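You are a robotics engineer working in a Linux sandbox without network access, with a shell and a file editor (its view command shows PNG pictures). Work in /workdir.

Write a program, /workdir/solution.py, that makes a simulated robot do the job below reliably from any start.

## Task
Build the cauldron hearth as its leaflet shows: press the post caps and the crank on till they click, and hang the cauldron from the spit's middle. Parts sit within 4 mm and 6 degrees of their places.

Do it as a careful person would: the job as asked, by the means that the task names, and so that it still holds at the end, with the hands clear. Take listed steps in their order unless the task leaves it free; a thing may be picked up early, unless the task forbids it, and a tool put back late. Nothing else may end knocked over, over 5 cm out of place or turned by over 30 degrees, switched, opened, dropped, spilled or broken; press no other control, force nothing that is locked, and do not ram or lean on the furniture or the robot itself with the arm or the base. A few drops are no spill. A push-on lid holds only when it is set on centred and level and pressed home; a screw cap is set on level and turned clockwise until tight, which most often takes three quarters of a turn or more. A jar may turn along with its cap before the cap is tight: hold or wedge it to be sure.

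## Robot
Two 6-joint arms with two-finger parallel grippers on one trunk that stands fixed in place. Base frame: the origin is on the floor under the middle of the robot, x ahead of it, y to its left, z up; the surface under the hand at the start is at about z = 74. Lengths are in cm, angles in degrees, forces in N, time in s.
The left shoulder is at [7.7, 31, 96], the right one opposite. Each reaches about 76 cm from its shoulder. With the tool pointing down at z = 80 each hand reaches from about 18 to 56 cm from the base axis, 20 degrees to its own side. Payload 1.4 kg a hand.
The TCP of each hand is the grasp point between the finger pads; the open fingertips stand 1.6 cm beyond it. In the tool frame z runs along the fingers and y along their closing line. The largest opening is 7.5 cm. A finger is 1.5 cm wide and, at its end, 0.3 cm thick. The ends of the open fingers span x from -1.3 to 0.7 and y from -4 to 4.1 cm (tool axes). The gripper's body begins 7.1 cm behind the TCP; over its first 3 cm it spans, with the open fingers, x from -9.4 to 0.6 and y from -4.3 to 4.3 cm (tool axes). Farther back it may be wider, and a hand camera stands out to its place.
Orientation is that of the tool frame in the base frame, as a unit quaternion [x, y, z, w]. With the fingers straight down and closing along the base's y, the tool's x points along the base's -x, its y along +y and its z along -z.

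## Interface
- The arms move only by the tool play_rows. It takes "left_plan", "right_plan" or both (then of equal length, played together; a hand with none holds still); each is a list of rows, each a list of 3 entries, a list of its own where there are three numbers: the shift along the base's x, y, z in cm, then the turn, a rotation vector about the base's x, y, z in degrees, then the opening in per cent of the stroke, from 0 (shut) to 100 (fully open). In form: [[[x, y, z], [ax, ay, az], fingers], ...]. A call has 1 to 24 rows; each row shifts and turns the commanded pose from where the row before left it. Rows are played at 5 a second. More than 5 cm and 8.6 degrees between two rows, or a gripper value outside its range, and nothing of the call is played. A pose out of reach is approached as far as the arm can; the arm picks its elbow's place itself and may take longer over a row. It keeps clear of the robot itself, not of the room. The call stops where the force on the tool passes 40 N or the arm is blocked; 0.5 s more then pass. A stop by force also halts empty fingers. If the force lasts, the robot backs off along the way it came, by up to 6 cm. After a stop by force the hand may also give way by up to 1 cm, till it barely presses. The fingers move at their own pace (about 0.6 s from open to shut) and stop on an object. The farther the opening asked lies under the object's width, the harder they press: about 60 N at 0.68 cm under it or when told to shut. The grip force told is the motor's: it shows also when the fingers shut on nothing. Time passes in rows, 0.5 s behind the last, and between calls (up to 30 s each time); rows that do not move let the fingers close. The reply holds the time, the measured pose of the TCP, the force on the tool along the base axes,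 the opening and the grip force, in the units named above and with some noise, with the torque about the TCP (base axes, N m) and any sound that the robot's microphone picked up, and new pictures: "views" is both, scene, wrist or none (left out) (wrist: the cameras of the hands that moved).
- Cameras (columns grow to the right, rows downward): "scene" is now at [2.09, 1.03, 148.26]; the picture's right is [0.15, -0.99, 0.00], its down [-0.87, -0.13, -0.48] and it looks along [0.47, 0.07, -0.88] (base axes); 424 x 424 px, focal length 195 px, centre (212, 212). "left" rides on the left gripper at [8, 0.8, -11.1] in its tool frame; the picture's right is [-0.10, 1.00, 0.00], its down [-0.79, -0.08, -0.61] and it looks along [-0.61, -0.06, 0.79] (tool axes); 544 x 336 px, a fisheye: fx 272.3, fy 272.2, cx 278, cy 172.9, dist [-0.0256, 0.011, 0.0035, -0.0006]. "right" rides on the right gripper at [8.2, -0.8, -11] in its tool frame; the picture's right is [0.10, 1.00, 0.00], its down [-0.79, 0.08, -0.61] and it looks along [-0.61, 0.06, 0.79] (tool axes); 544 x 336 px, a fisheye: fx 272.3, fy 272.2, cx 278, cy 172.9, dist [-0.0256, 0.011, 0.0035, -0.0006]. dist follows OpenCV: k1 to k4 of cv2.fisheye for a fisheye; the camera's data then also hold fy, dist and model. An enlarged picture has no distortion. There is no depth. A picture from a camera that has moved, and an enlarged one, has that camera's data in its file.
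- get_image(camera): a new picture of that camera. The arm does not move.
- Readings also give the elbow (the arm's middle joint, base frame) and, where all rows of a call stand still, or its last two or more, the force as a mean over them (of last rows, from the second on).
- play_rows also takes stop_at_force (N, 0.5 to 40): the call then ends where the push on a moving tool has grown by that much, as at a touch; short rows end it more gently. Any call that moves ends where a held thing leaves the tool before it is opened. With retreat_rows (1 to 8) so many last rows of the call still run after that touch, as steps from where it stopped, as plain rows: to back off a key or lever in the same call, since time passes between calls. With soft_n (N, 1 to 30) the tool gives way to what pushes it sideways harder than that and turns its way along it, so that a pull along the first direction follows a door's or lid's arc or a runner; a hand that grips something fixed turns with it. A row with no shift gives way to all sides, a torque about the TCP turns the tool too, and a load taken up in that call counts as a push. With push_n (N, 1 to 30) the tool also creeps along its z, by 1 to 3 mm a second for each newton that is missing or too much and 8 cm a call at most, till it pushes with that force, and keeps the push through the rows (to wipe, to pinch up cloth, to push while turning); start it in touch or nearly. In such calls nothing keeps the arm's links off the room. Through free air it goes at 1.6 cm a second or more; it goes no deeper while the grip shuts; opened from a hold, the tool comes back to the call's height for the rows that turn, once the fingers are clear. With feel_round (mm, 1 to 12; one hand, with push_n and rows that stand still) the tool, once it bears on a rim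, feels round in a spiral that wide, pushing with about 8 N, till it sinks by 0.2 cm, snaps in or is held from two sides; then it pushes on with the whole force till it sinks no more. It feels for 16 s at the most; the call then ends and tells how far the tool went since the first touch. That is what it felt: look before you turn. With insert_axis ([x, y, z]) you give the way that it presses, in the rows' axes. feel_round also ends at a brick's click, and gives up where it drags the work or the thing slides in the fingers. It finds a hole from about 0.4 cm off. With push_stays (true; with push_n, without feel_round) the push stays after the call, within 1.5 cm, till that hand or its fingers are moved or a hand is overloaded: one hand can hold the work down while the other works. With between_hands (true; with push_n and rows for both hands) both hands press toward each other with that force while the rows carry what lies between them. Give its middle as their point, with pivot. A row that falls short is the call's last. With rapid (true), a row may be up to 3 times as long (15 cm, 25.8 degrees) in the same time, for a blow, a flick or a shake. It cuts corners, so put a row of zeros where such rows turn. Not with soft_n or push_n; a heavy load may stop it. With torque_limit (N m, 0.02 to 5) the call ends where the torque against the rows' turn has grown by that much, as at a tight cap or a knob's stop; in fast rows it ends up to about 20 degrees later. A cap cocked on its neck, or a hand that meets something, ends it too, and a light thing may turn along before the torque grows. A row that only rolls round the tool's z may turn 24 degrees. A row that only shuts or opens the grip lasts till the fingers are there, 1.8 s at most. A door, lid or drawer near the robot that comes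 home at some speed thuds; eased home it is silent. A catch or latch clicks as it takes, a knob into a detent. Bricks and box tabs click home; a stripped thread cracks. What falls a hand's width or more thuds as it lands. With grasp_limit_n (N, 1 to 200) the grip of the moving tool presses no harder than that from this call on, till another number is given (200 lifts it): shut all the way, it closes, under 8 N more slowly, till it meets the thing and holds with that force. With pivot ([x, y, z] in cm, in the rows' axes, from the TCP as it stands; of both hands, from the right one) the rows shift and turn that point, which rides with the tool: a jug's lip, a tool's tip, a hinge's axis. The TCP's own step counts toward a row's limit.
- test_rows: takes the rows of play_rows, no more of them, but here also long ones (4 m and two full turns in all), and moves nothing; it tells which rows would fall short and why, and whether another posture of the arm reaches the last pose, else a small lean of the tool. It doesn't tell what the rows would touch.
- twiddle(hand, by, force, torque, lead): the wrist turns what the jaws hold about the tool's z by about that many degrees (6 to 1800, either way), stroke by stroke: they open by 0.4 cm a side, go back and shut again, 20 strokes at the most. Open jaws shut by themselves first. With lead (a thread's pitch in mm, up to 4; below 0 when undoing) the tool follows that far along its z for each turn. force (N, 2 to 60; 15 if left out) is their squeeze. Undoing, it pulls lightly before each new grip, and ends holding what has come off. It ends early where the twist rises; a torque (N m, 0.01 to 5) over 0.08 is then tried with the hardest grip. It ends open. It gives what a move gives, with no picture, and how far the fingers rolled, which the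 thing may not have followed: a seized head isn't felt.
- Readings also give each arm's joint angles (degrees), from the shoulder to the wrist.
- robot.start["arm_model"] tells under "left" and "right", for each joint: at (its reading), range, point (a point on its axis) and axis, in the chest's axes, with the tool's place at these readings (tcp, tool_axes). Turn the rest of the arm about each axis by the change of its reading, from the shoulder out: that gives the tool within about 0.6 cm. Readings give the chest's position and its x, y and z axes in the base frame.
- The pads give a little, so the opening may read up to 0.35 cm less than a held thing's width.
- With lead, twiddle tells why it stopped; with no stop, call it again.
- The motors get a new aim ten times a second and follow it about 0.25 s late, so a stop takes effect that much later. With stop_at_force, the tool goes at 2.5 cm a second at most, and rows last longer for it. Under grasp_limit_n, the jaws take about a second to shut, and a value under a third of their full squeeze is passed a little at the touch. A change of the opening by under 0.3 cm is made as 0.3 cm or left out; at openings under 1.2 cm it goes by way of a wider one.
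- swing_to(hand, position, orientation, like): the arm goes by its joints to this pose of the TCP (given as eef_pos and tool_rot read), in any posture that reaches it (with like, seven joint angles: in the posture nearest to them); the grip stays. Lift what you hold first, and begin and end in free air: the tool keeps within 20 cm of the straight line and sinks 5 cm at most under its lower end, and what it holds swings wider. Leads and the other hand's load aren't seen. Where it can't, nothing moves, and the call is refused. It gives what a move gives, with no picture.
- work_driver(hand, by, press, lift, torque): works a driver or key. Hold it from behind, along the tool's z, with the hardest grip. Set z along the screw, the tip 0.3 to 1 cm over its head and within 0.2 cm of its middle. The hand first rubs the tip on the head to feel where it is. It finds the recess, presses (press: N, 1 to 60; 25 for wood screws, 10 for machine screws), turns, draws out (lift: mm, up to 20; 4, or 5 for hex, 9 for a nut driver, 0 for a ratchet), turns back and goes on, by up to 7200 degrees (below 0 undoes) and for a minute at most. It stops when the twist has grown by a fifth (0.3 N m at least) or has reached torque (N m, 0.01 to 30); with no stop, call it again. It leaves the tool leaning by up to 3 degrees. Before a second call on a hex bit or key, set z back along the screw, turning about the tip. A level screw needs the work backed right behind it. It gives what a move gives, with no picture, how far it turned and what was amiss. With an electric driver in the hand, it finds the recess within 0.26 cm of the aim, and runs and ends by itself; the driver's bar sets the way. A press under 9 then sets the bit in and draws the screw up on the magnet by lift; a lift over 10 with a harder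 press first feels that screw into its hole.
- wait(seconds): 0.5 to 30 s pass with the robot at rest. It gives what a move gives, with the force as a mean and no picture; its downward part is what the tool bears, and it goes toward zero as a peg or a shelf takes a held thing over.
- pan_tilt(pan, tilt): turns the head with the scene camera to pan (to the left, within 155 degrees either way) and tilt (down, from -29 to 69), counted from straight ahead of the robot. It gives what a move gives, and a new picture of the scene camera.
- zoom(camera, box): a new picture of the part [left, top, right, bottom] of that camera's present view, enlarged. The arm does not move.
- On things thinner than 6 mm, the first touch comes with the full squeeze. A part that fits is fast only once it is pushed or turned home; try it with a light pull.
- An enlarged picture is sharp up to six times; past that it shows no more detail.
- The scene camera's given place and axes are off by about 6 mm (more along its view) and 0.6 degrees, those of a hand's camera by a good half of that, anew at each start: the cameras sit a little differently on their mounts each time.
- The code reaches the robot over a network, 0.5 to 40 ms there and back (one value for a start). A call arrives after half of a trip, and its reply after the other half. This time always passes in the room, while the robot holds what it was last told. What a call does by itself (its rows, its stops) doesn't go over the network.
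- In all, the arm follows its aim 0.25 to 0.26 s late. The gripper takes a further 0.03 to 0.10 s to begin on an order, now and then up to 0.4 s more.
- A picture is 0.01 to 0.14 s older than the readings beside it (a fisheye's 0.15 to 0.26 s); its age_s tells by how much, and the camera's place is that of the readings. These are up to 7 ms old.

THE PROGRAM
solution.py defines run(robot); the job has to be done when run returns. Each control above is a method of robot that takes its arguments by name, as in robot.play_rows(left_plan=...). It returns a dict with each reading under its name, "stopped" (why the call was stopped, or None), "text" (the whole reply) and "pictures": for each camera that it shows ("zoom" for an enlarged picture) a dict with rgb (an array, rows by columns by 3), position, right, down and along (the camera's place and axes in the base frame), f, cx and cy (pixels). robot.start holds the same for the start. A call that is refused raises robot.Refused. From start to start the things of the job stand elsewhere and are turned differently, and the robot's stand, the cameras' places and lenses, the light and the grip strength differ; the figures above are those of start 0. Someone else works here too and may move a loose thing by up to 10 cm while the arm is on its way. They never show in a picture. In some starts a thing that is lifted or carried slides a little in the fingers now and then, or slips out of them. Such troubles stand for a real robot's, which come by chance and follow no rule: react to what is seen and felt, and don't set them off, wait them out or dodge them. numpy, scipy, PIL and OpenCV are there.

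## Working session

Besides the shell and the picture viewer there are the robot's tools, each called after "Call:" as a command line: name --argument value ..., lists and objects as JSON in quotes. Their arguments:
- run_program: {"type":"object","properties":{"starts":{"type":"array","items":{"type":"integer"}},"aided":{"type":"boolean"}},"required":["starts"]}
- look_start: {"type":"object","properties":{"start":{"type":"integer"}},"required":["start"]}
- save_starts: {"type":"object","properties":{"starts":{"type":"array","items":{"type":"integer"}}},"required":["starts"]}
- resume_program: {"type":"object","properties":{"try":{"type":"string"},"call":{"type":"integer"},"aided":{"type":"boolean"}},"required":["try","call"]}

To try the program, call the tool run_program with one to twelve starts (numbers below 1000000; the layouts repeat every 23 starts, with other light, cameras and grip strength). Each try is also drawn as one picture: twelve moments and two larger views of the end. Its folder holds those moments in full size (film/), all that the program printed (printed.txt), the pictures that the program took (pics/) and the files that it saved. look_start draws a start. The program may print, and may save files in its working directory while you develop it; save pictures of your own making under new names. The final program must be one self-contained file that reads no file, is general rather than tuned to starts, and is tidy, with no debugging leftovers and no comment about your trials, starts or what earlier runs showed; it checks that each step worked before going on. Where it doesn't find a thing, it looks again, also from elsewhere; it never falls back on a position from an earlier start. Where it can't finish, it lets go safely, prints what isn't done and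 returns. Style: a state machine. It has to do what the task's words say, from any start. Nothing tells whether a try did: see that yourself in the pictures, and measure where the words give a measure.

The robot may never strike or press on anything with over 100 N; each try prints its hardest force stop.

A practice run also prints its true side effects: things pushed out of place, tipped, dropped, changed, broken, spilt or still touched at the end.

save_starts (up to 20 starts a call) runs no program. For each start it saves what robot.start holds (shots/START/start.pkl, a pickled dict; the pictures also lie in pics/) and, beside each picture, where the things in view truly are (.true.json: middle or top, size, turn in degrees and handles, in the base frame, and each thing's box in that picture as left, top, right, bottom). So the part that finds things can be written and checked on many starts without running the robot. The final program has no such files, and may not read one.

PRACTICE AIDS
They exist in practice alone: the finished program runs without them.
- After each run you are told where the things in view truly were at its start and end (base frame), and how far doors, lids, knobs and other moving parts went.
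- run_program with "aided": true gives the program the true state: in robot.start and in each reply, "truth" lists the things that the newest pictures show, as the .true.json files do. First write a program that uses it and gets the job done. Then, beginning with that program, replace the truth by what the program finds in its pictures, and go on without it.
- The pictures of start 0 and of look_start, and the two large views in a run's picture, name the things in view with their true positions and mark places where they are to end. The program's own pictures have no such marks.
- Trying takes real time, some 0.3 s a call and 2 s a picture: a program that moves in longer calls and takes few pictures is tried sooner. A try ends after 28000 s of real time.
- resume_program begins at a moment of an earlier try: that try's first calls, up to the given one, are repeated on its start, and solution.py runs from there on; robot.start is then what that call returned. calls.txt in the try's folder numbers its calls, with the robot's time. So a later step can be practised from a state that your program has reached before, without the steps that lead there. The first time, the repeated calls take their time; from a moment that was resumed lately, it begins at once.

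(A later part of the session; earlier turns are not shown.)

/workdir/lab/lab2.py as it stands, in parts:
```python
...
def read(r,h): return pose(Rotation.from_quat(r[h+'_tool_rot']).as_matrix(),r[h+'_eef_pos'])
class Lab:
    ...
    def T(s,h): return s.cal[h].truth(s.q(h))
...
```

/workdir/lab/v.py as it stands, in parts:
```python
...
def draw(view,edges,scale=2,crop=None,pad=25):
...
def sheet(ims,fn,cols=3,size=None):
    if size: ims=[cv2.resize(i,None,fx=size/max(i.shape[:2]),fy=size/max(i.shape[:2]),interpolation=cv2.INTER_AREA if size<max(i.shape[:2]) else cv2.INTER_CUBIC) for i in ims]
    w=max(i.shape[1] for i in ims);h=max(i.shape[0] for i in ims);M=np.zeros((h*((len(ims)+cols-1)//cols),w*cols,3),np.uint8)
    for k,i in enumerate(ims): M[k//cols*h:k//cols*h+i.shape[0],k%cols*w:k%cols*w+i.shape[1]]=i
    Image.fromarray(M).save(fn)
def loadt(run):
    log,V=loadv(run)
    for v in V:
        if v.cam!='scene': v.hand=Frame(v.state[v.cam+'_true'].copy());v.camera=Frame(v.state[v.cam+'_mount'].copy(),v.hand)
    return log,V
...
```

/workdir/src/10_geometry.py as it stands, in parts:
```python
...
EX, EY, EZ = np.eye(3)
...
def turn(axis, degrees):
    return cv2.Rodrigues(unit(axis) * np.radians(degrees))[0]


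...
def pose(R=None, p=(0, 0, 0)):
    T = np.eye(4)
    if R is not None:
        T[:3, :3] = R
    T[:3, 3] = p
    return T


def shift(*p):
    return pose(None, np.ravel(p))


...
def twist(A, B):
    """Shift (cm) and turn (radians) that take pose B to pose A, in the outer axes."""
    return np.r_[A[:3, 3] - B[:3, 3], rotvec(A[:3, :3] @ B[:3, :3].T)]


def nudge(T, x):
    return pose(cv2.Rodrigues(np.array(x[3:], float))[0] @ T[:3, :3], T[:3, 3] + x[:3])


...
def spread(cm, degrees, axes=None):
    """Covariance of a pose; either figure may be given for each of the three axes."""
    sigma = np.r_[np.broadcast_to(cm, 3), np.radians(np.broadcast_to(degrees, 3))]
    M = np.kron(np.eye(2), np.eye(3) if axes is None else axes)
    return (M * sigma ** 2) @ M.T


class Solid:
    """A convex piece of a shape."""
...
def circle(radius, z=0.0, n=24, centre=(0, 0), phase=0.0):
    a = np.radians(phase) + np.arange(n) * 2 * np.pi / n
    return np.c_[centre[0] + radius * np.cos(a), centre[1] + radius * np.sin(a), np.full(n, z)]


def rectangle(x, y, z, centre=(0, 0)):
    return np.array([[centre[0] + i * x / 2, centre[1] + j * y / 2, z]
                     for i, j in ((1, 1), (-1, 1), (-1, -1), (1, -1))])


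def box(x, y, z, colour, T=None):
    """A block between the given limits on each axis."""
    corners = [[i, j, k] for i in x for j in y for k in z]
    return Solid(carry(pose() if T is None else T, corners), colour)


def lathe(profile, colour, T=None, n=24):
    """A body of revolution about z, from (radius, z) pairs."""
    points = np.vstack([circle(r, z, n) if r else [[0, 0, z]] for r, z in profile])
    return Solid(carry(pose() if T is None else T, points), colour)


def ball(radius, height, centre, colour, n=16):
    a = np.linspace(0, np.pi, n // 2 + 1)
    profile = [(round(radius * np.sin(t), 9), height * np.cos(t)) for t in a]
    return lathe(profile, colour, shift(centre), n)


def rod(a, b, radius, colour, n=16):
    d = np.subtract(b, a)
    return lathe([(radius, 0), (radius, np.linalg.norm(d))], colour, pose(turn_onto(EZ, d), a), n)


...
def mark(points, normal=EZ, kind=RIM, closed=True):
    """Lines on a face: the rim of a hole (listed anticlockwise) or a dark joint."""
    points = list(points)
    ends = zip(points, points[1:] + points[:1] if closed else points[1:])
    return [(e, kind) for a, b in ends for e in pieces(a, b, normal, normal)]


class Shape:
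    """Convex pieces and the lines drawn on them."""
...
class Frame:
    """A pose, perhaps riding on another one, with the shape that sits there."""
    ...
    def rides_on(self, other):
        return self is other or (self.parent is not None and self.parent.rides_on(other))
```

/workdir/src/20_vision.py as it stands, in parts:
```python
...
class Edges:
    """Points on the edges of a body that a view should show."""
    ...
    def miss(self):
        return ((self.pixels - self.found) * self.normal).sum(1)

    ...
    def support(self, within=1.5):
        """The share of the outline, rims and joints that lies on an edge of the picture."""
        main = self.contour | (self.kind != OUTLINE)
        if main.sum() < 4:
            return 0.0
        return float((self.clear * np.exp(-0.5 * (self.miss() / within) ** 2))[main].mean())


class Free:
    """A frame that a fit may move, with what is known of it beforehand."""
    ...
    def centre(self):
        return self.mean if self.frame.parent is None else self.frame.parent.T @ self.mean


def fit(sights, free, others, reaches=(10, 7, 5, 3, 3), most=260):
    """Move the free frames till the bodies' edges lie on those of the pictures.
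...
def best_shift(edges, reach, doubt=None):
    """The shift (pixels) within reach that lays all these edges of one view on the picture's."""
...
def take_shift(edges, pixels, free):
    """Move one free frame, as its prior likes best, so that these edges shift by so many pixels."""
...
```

View /workdir/v/a.png

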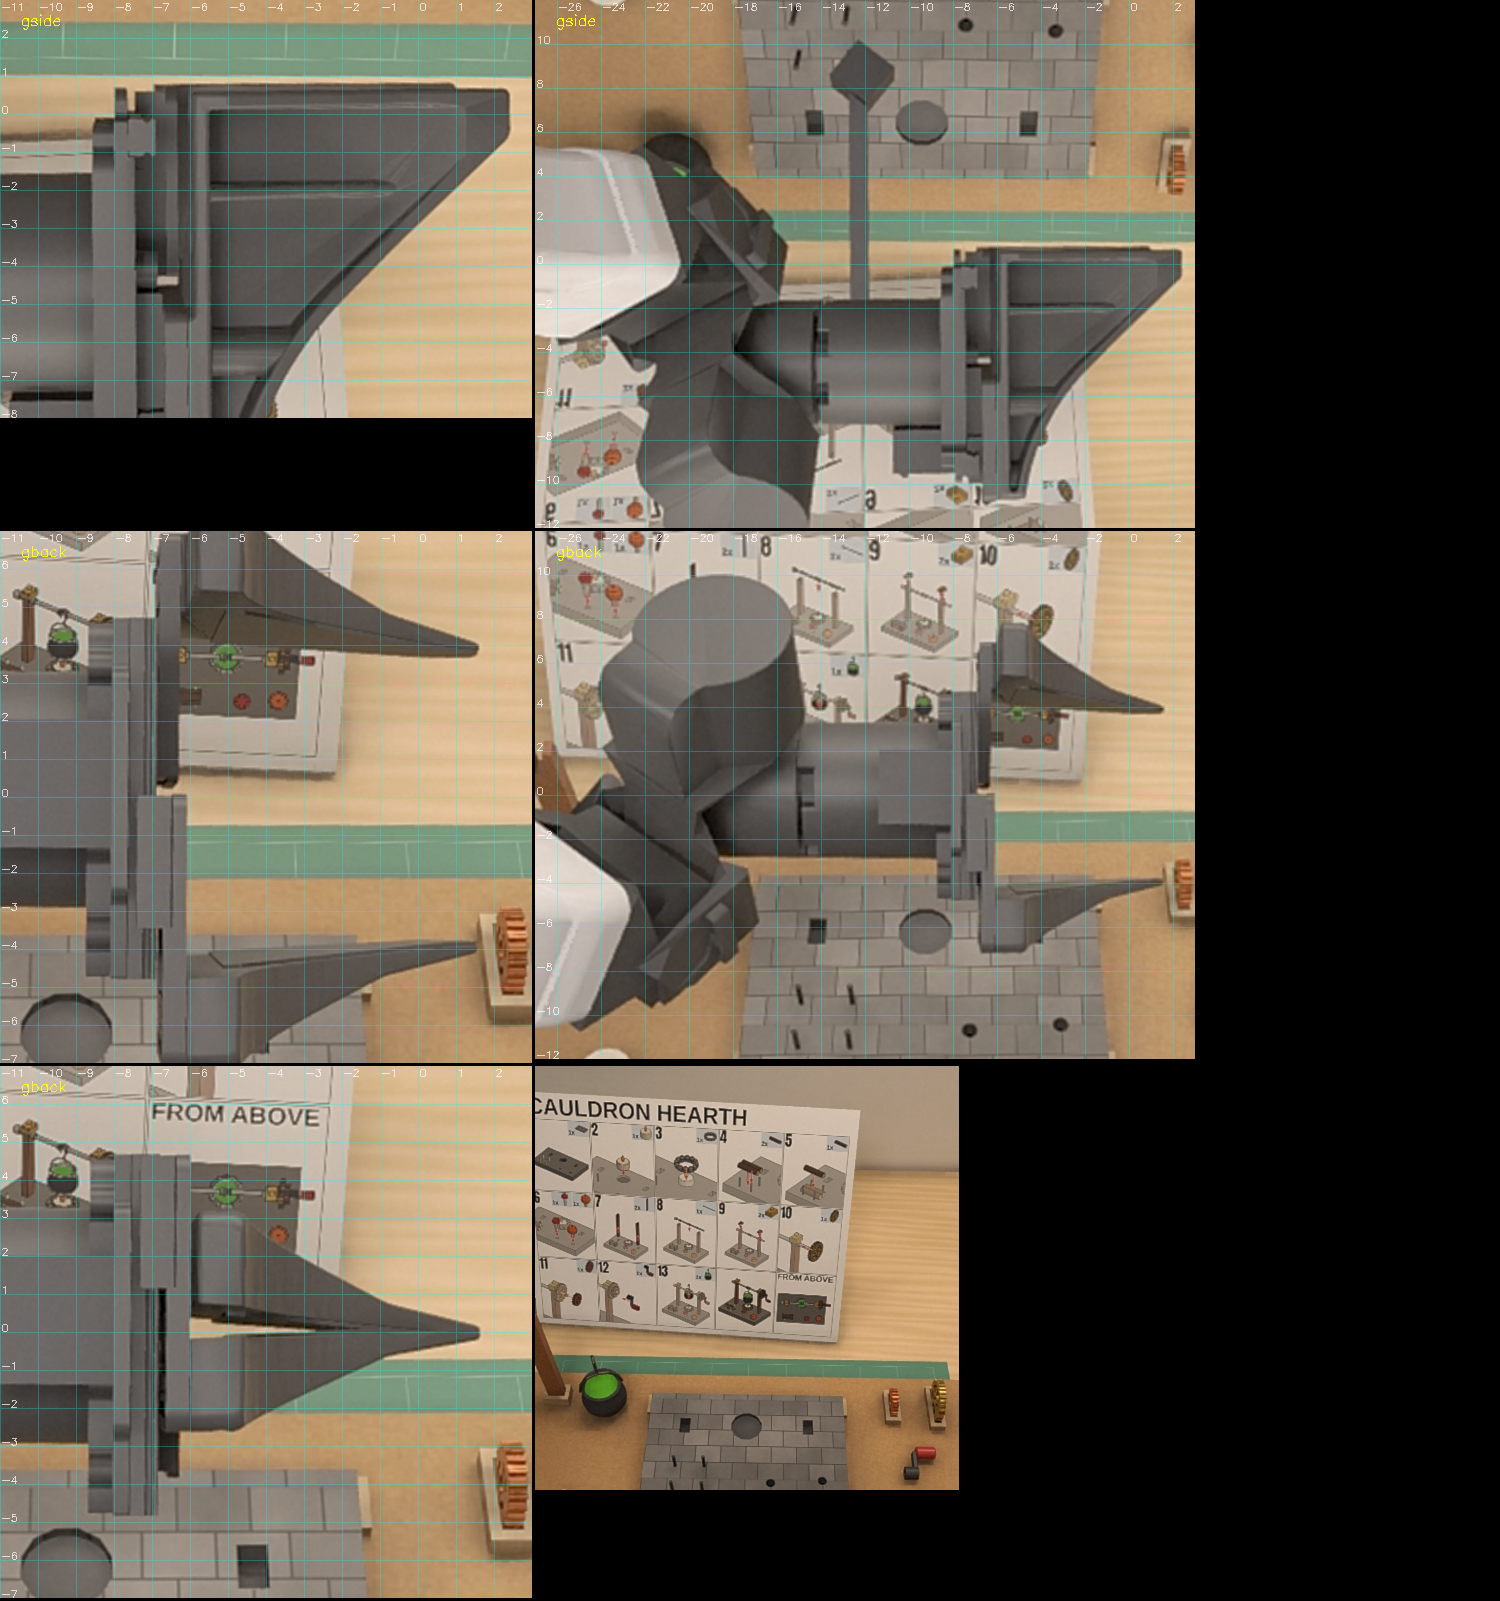

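```bash
cd /workdir
cat > lab/shapes.py <<'EOF'
def frustum(x,y,z0,z1,inset,colour,centre=(0,0),low=0):
    pts=[rectangle(x,y,z0+low,centre),rectangle(x,y,z1-inset,centre),rectangle(x-2*inset,y-2*inset,z1,centre)]
    if low: pts.append(rectangle(x-2*low,y-2*low,z0,centre))
    return Solid(np.vstack(pts),colour)
def wire(points,r,colour): return [rod(a,b,r,colour,10) for a,b in zip(points,points[1:])]
def s_flame(r=1.75,h=2.0,c=.1,f0=.28,f1=.43,z1=2.7,f2=.27,z2=3.3,top=3.8):
    return Shape([lathe([(r,0),(r,h-c),(r-c,h)],'white',n=32),lathe([(f0,h),(f1,z1),(f2,z2),(0,top)],'orange',n=16)])
def s_ring(ri=1.87,hb=.9,rs=2.42,a=.55,h=1.35,t=.33):
    S=[lathe([(t,0),(a,.3),(a,h-.4),(t,h)],'grey',shift(p),12) for p in circle(rs,0,13)]
    I,O=circle(ri,0,26),circle(rs+.15,0,26)
    S+=[Solid([p+[0,0,z] for p in(I[i],O[i],I[i-1],O[i-1]) for z in(0,hb)],'grey') for i in range(26)]
    return Shape(S)
def s_log(r=.7,l=2.7,c=.12): return Shape([lathe([(r-c,-l),(r,c-l),(r,l-c),(r-c,l)],'bark')])
def s_toad(r=.48,z0=3.5,r0=1.35,z1=3.8,r2=1.05,z2=4.5,r3=.55,z3=4.88,top=5.0):
    return Shape([lathe([(r,0),(r,z0)],'white'),lathe([(r0,z0),(r0,z1),(r2,z2),(r3,z3),(0,top)],'red')])
def s_pump(r=.48,z0=1.7,r0=.85,z1=2.0,r1=1.35,z2=2.6,r2=1.65,z3=3.2,r4=1.35,z4=3.8,r5=.85,z5=4.05,top=4.7,rs=.2):
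    return Shape([lathe([(r,0),(r,z0)],'white'),lathe([(r0,z0),(r1,z1),(r2,z2),(r2,z3),(r4,z4),(r5,z5)],'orange'),lathe([(rs,z5),(rs,top)],'green',n=12)])
def s_post(x=2.0,y=1.2,h=16.2,d=1.8,w=.9,c=.12):
    return Shape([box((-x/2,x/2),(-y/2,y/2),(0,h-d),'wood')]+[frustum((x-w)/2,y,h-d,h,c,'wood',(k*(x+w)/4,0)) for k in(1,-1)])
def s_cap(x=2.8,y=2.0,h=1.4,c=.25,rb=.45,zb=1.82):
    return Shape([frustum(x,y,0,h,c,'brass'),ball(rb,rb,(0,0,zb),'brass')])
def s_spit(r=.4,end=-11.6,k0=8.75,k1=9.15,k2=10.3,top=10.6,rk=.8,a=6.4,b=-6.4,c=-8.6,m=.72,ra=.62,rm=.7,rc=.65,wa=.4,wm=.33,wc=.28):
    col=lambda z,R,w,f:lathe([(r,z-w),(R,z-f),(R,z+f),(r,z+w)],'steel')
    return Shape([lathe([(r-.12,end),(r,end+.15),(r,k0)],'steel'),lathe([(r,k0),(rk,k1),(rk,k2),(.5,top)],'steel'),col(a,ra,wa,wa-.1),col(b,ra,wa,wa-.1),col(m,rm,wm,.12),col(-m,rm,wm,.12),col(c,rc,wc,.12)])
def s_gear(r=2.45,t=.4,hole=.44,hub=.72,colour='brass'):
    M=[m for k in(1,-1) for m in mark(circle(hole,k*t,16),k*EZ)]
    return Shape([lathe([(r,-t),(r,t)],colour,n=36)],M)
def s_crank(r=.8,l=1.65,t=.47,w=.5,o=2.8,rh=.8,e=4.0,c=.17,ext=.1,hole=.43):
    return Shape([lathe([(r,-l),(r,0)],'black'),box((0,o+ext),(-w,w),(-l,t-l),'black'),lathe([(rh-c,-e),(rh,c-e),(rh,-l-c*.6),(rh-c,-l)],'red',shift(o,0,0))],mark(circle(hole,0,16)))
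def s_pot(r0=1.7,r1=2.6,z1=1.1,r2=2.8,z2=2.1,r3=2.65,z3=3.0,r4=2.2,z4=3.95,rr=2.5,zr=4.2,top=4.45,y0=2.6,b0=4.3,y1=2.35,b1=5.55,y2=1.45,b2=6.5,b3=6.85,h1=7.9,hc=9.1,hr=.8,tx=1.0,tz=8.7,w=.2):
    B=[(0,-y0,b0),(0,-y1,b1),(0,-y2,b2),(0,0,b3),(0,y2,b2),(0,y1,b1),(0,y0,b0)]
    H=[(0,0,b3),(-hr,0,h1)]+[(-hr*np.cos(a),0,hc+hr*np.sin(a)) for a in np.radians([0,40,80,120,160])]+[(tx,0,tz)]
    return Shape([lathe([(r0,0),(r1,z1),(r2,z2),(r3,z3),(r4,z4)],'black'),lathe([(r4,z4),(rr,zr),(rr,top)],'black')]+wire(B,w,'black')+wire(H,w,'black'),mark(circle(2.08,top-.1)))
EOF
cat > lab/pfit.py <<'EOF'
from lab.v import *
import inspect
from scipy.spatial import cKDTree
exec(open('/workdir/lab/shapes.py').read())
def pfit(fn,T,views,fixed=(),others=(),sig=.08,posesig=(.3,3),camsig=(.15,.12),iters=5,init={},coarse=45,quiet=False,most=500):
    p0={k:v.default for k,v in inspect.signature(fn).parameters.items()};p0.update(init);p=dict(p0)
    names=[k for k in p if k not in fixed and not isinstance(p[k],str)]
    body=Frame(T,shape=fn(**p));fb=Free(body,spread(*posesig));fc=[Free(v.camera,spread(*camsig)) for v in views]
    for v,f in zip(views,fc):
        for r in (coarse,9): e=[Edges(v,body,others)];take_shift(e,best_shift(e,r),f)
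    S=[(v,body) for v in views];free=[fb]+fc
    for it in range(iters):
        E=fit(S,free,others,(12,9,7) if it==0 else (7,5) if it<3 else (4,),most)
        cols=[]
        for k in names:
            b2=Frame(body.T,shape=fn(**{**p,k:p[k]+.02}));col=[]
            for e in E:
                e2=Edges(e.view,b2,[],3000);f=lambda e:np.c_[e.pixels,e.normal*12,e.owner*30,e.contour*10]
                d,i=cKDTree(f(e2)).query(f(e));col.append(((e2.pixels[i]-e.pixels)*e2.normal[i]).sum(1)/.02*(d<8))
            cols.append(np.concatenate(col))
        J=[]
        for e in E:
            pull=e.pull();J.append(np.hstack([(int(e.body.rides_on(f.frame))-int(e.view.camera.rides_on(f.frame)))*np.c_[pull,np.cross(e.world-f.frame.T[:3,3],pull)] for f in free]))
        J=np.c_[np.vstack(J),np.array(cols).T];m=np.concatenate([e.miss() for e in E]);w=np.concatenate([e.weight for e in E])/(1+(m/(3 if it<3 else 1.5))**2)**2
        from scipy.linalg import block_diag
        Pm=block_diag(*[f.prior for f in free],np.eye(len(names))/sig**2);x0=np.r_[np.concatenate([twist(f.frame.T,f.centre()) for f in free]),[p[k]-p0[k] for k in names]]
        C=np.linalg.inv((J.T*w)@J+Pm);x=-C@(J.T@(w*m)+Pm@x0)
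        for i,f in enumerate(free): f.frame.T=nudge(f.frame.T,x[6*i:6*i+6])
        for k,d in zip(names,x[6*len(free):]): p[k]+=d
        body.shape=fn(**p)
    E=fit(S,free,others,(3,),most)
    if not quiet: print(fn.__name__,' '.join('%s=%.2f'%(k,p[k]) for k in names),'| at',body.T[:3,3],'sup',np.array([e.support() for e in E]))
    return p,body,E
EOF
cat > o9.py <<'EOF'
from lab.pfit import *
log,V=loadt('runs/006_start7');I=[]
def go(fn,T,idx,**kw):
    vs=[V[i] for i in idx];p,b,E=pfit(fn,T,vs,**kw)
    I.extend(draw(v,E,1,True,15) for v in vs[:kw.get('show',2)]);return b
Z=lambda yaw,*p:pose(turn(EZ,yaw),p)
flat=((.4,.4,.02),(.3,.3,8))
go(s_flame,Z(0,35.6,22.6,74.9),[34,35],posesig=flat,fixed=('top',))
go(s_ring,Z(0,37.7,45,74),[36,37],posesig=flat)
go(s_log,pose(turn(EZ,12)@turn(EX,90),(29.5,11.5,75.6)),[39,38],posesig=((.4,.4,.02),(.3,.3,8)))
go(s_toad,Z(0,34.5,-16.6,74.9),[67,66,65],posesig=flat,fixed=('top',))
go(s_pump,Z(0,24.5,-4.6,74),[69,68],posesig=flat,fixed=('top',))
go(s_cap,Z(5,30.6,21.6,74.9),[31,32],posesig=flat)
go(s_spit,pose(turn(EY,90),(40.3,-28,76.5)),[61,63,62,64],posesig=(.3,.3))
go(s_crank,pose(turn(EX,-90),(40.8,-17,75.7)),[58,60,59],posesig=((.4,.4,.02),(.3,.3,4)))
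go(s_pot,Z(20,50.3,20,74.9),[28,29,27,30],posesig=((.4,.4,.02),(.3,.3,2)),coarse=25)
for k,(yaw,y) in enumerate(((0,32),(90,26.2))): go(s_post,Z(yaw,51.1,y,74.9),[24,25] if k==0 else [23,24,25],posesig=((.1,.1,.02),(.5,.5,1)),fixed=('h',))
sheet(I,'v/a.png',6,262)
EOF
python3 o9.py
```

```text
s_flame r=1.80 h=1.98 c=0.15 f0=0.28 f1=0.46 z1=2.54 f2=0.32 z2=3.17 | at [35.52 22.77 74.9 ] sup [0.84 0.9 ]
s_ring ri=1.87 hb=0.91 rs=2.42 a=0.55 h=1.39 t=0.33 | at [37.67 45.37 74.  ] sup [0.26 0.3 ]
s_log r=0.69 l=2.70 c=0.09 | at [29.31 11.45 75.6 ] sup [0.91 0.99]
s_toad r=0.50 z0=3.54 r0=1.37 z1=3.89 r2=1.08 z2=4.52 r3=0.50 z3=4.91 | at [ 34.49 -16.69  74.9 ] sup [0.92 0.91 0.89]
s_pump r=0.51 z0=1.65 r0=0.73 z1=2.00 r1=1.49 z2=2.64 r2=1.67 z3=3.25 r4=1.34 z4=3.87 r5=0.84 z5=4.02 rs=0.19 | at [24.51 -4.36 74.  ] sup [0.77 0.49]
s_cap x=2.79 y=1.99 h=1.34 c=0.19 rb=0.44 zb=1.82 | at [30.44 21.76 74.9 ] sup [0.88 0.84]
s_spit r=0.39 end=-11.59 k0=8.81 k1=9.12 k2=10.31 top=10.63 rk=0.80 a=6.40 b=-6.41 c=-8.56 m=0.70 ra=0.61 rm=0.68 rc=0.62 wa=0.37 wm=0.32 wc=0.26 | at [ 40.23 -28.24  76.47] sup [0.82 0.76 0.88 0.87]
s_crank r=0.80 l=1.61 t=0.50 w=0.46 o=2.82 rh=0.79 e=4.03 c=0.22 ext=0.08 hole=0.43 | at [ 40.68 -17.18  75.69] sup [0.89 0.83 0.83]
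s_pot r0=1.79 r1=2.66 z1=1.10 r2=2.81 z2=2.11 r3=2.65 z3=3.03 r4=2.17 z4=3.94 rr=2.48 zr=4.25 top=4.53 y0=2.61 b0=4.27 y1=2.28 b1=5.53 y2=1.36 b2=6.50 b3=6.89 h1=7.92 hc=9.12 hr=0.78 tx=0.89 tz=8.77 w=0.18 | at [50.26 20.24 74.89] sup [0.68 0.75 0.72 0.74]
s_post x=2.00 y=1.19 d=1.78 w=0.90 c=0.13 | at [51.09 32.2  74.9 ] sup [0.81 0.81]
s_post x=2.00 y=1.20 d=1.81 w=0.89 c=0.14 | at [51.11 26.35 74.9 ] sup [0.8  0.8  0.88]
```

```bash
cd /workdir; ls; wc -l src/* lab/*.py
```

```text
__pycache__
k0.py
lab
ls_starts.py
mk.sh
mont.py
o1.py
o2.py
o3.py
o4.py
o5.py
o6.py
o7.py
o8.py
o9.py
pics
runs
shots
solution.py
src
start0
v
    6 src/00_head.py
  212 src/10_geometry.py
  248 src/20_vision.py
  141 src/40_kinematics.py
   67 lab/base.py
   29 lab/e1.py
   17 lab/e2.py
   23 lab/e3.py
   34 lab/e4.py
   69 lab/lab2.py
   29 lab/off.py
   33 lab/pfit.py
   33 lab/shapes.py
   64 lab/v.py
 1005 total
```

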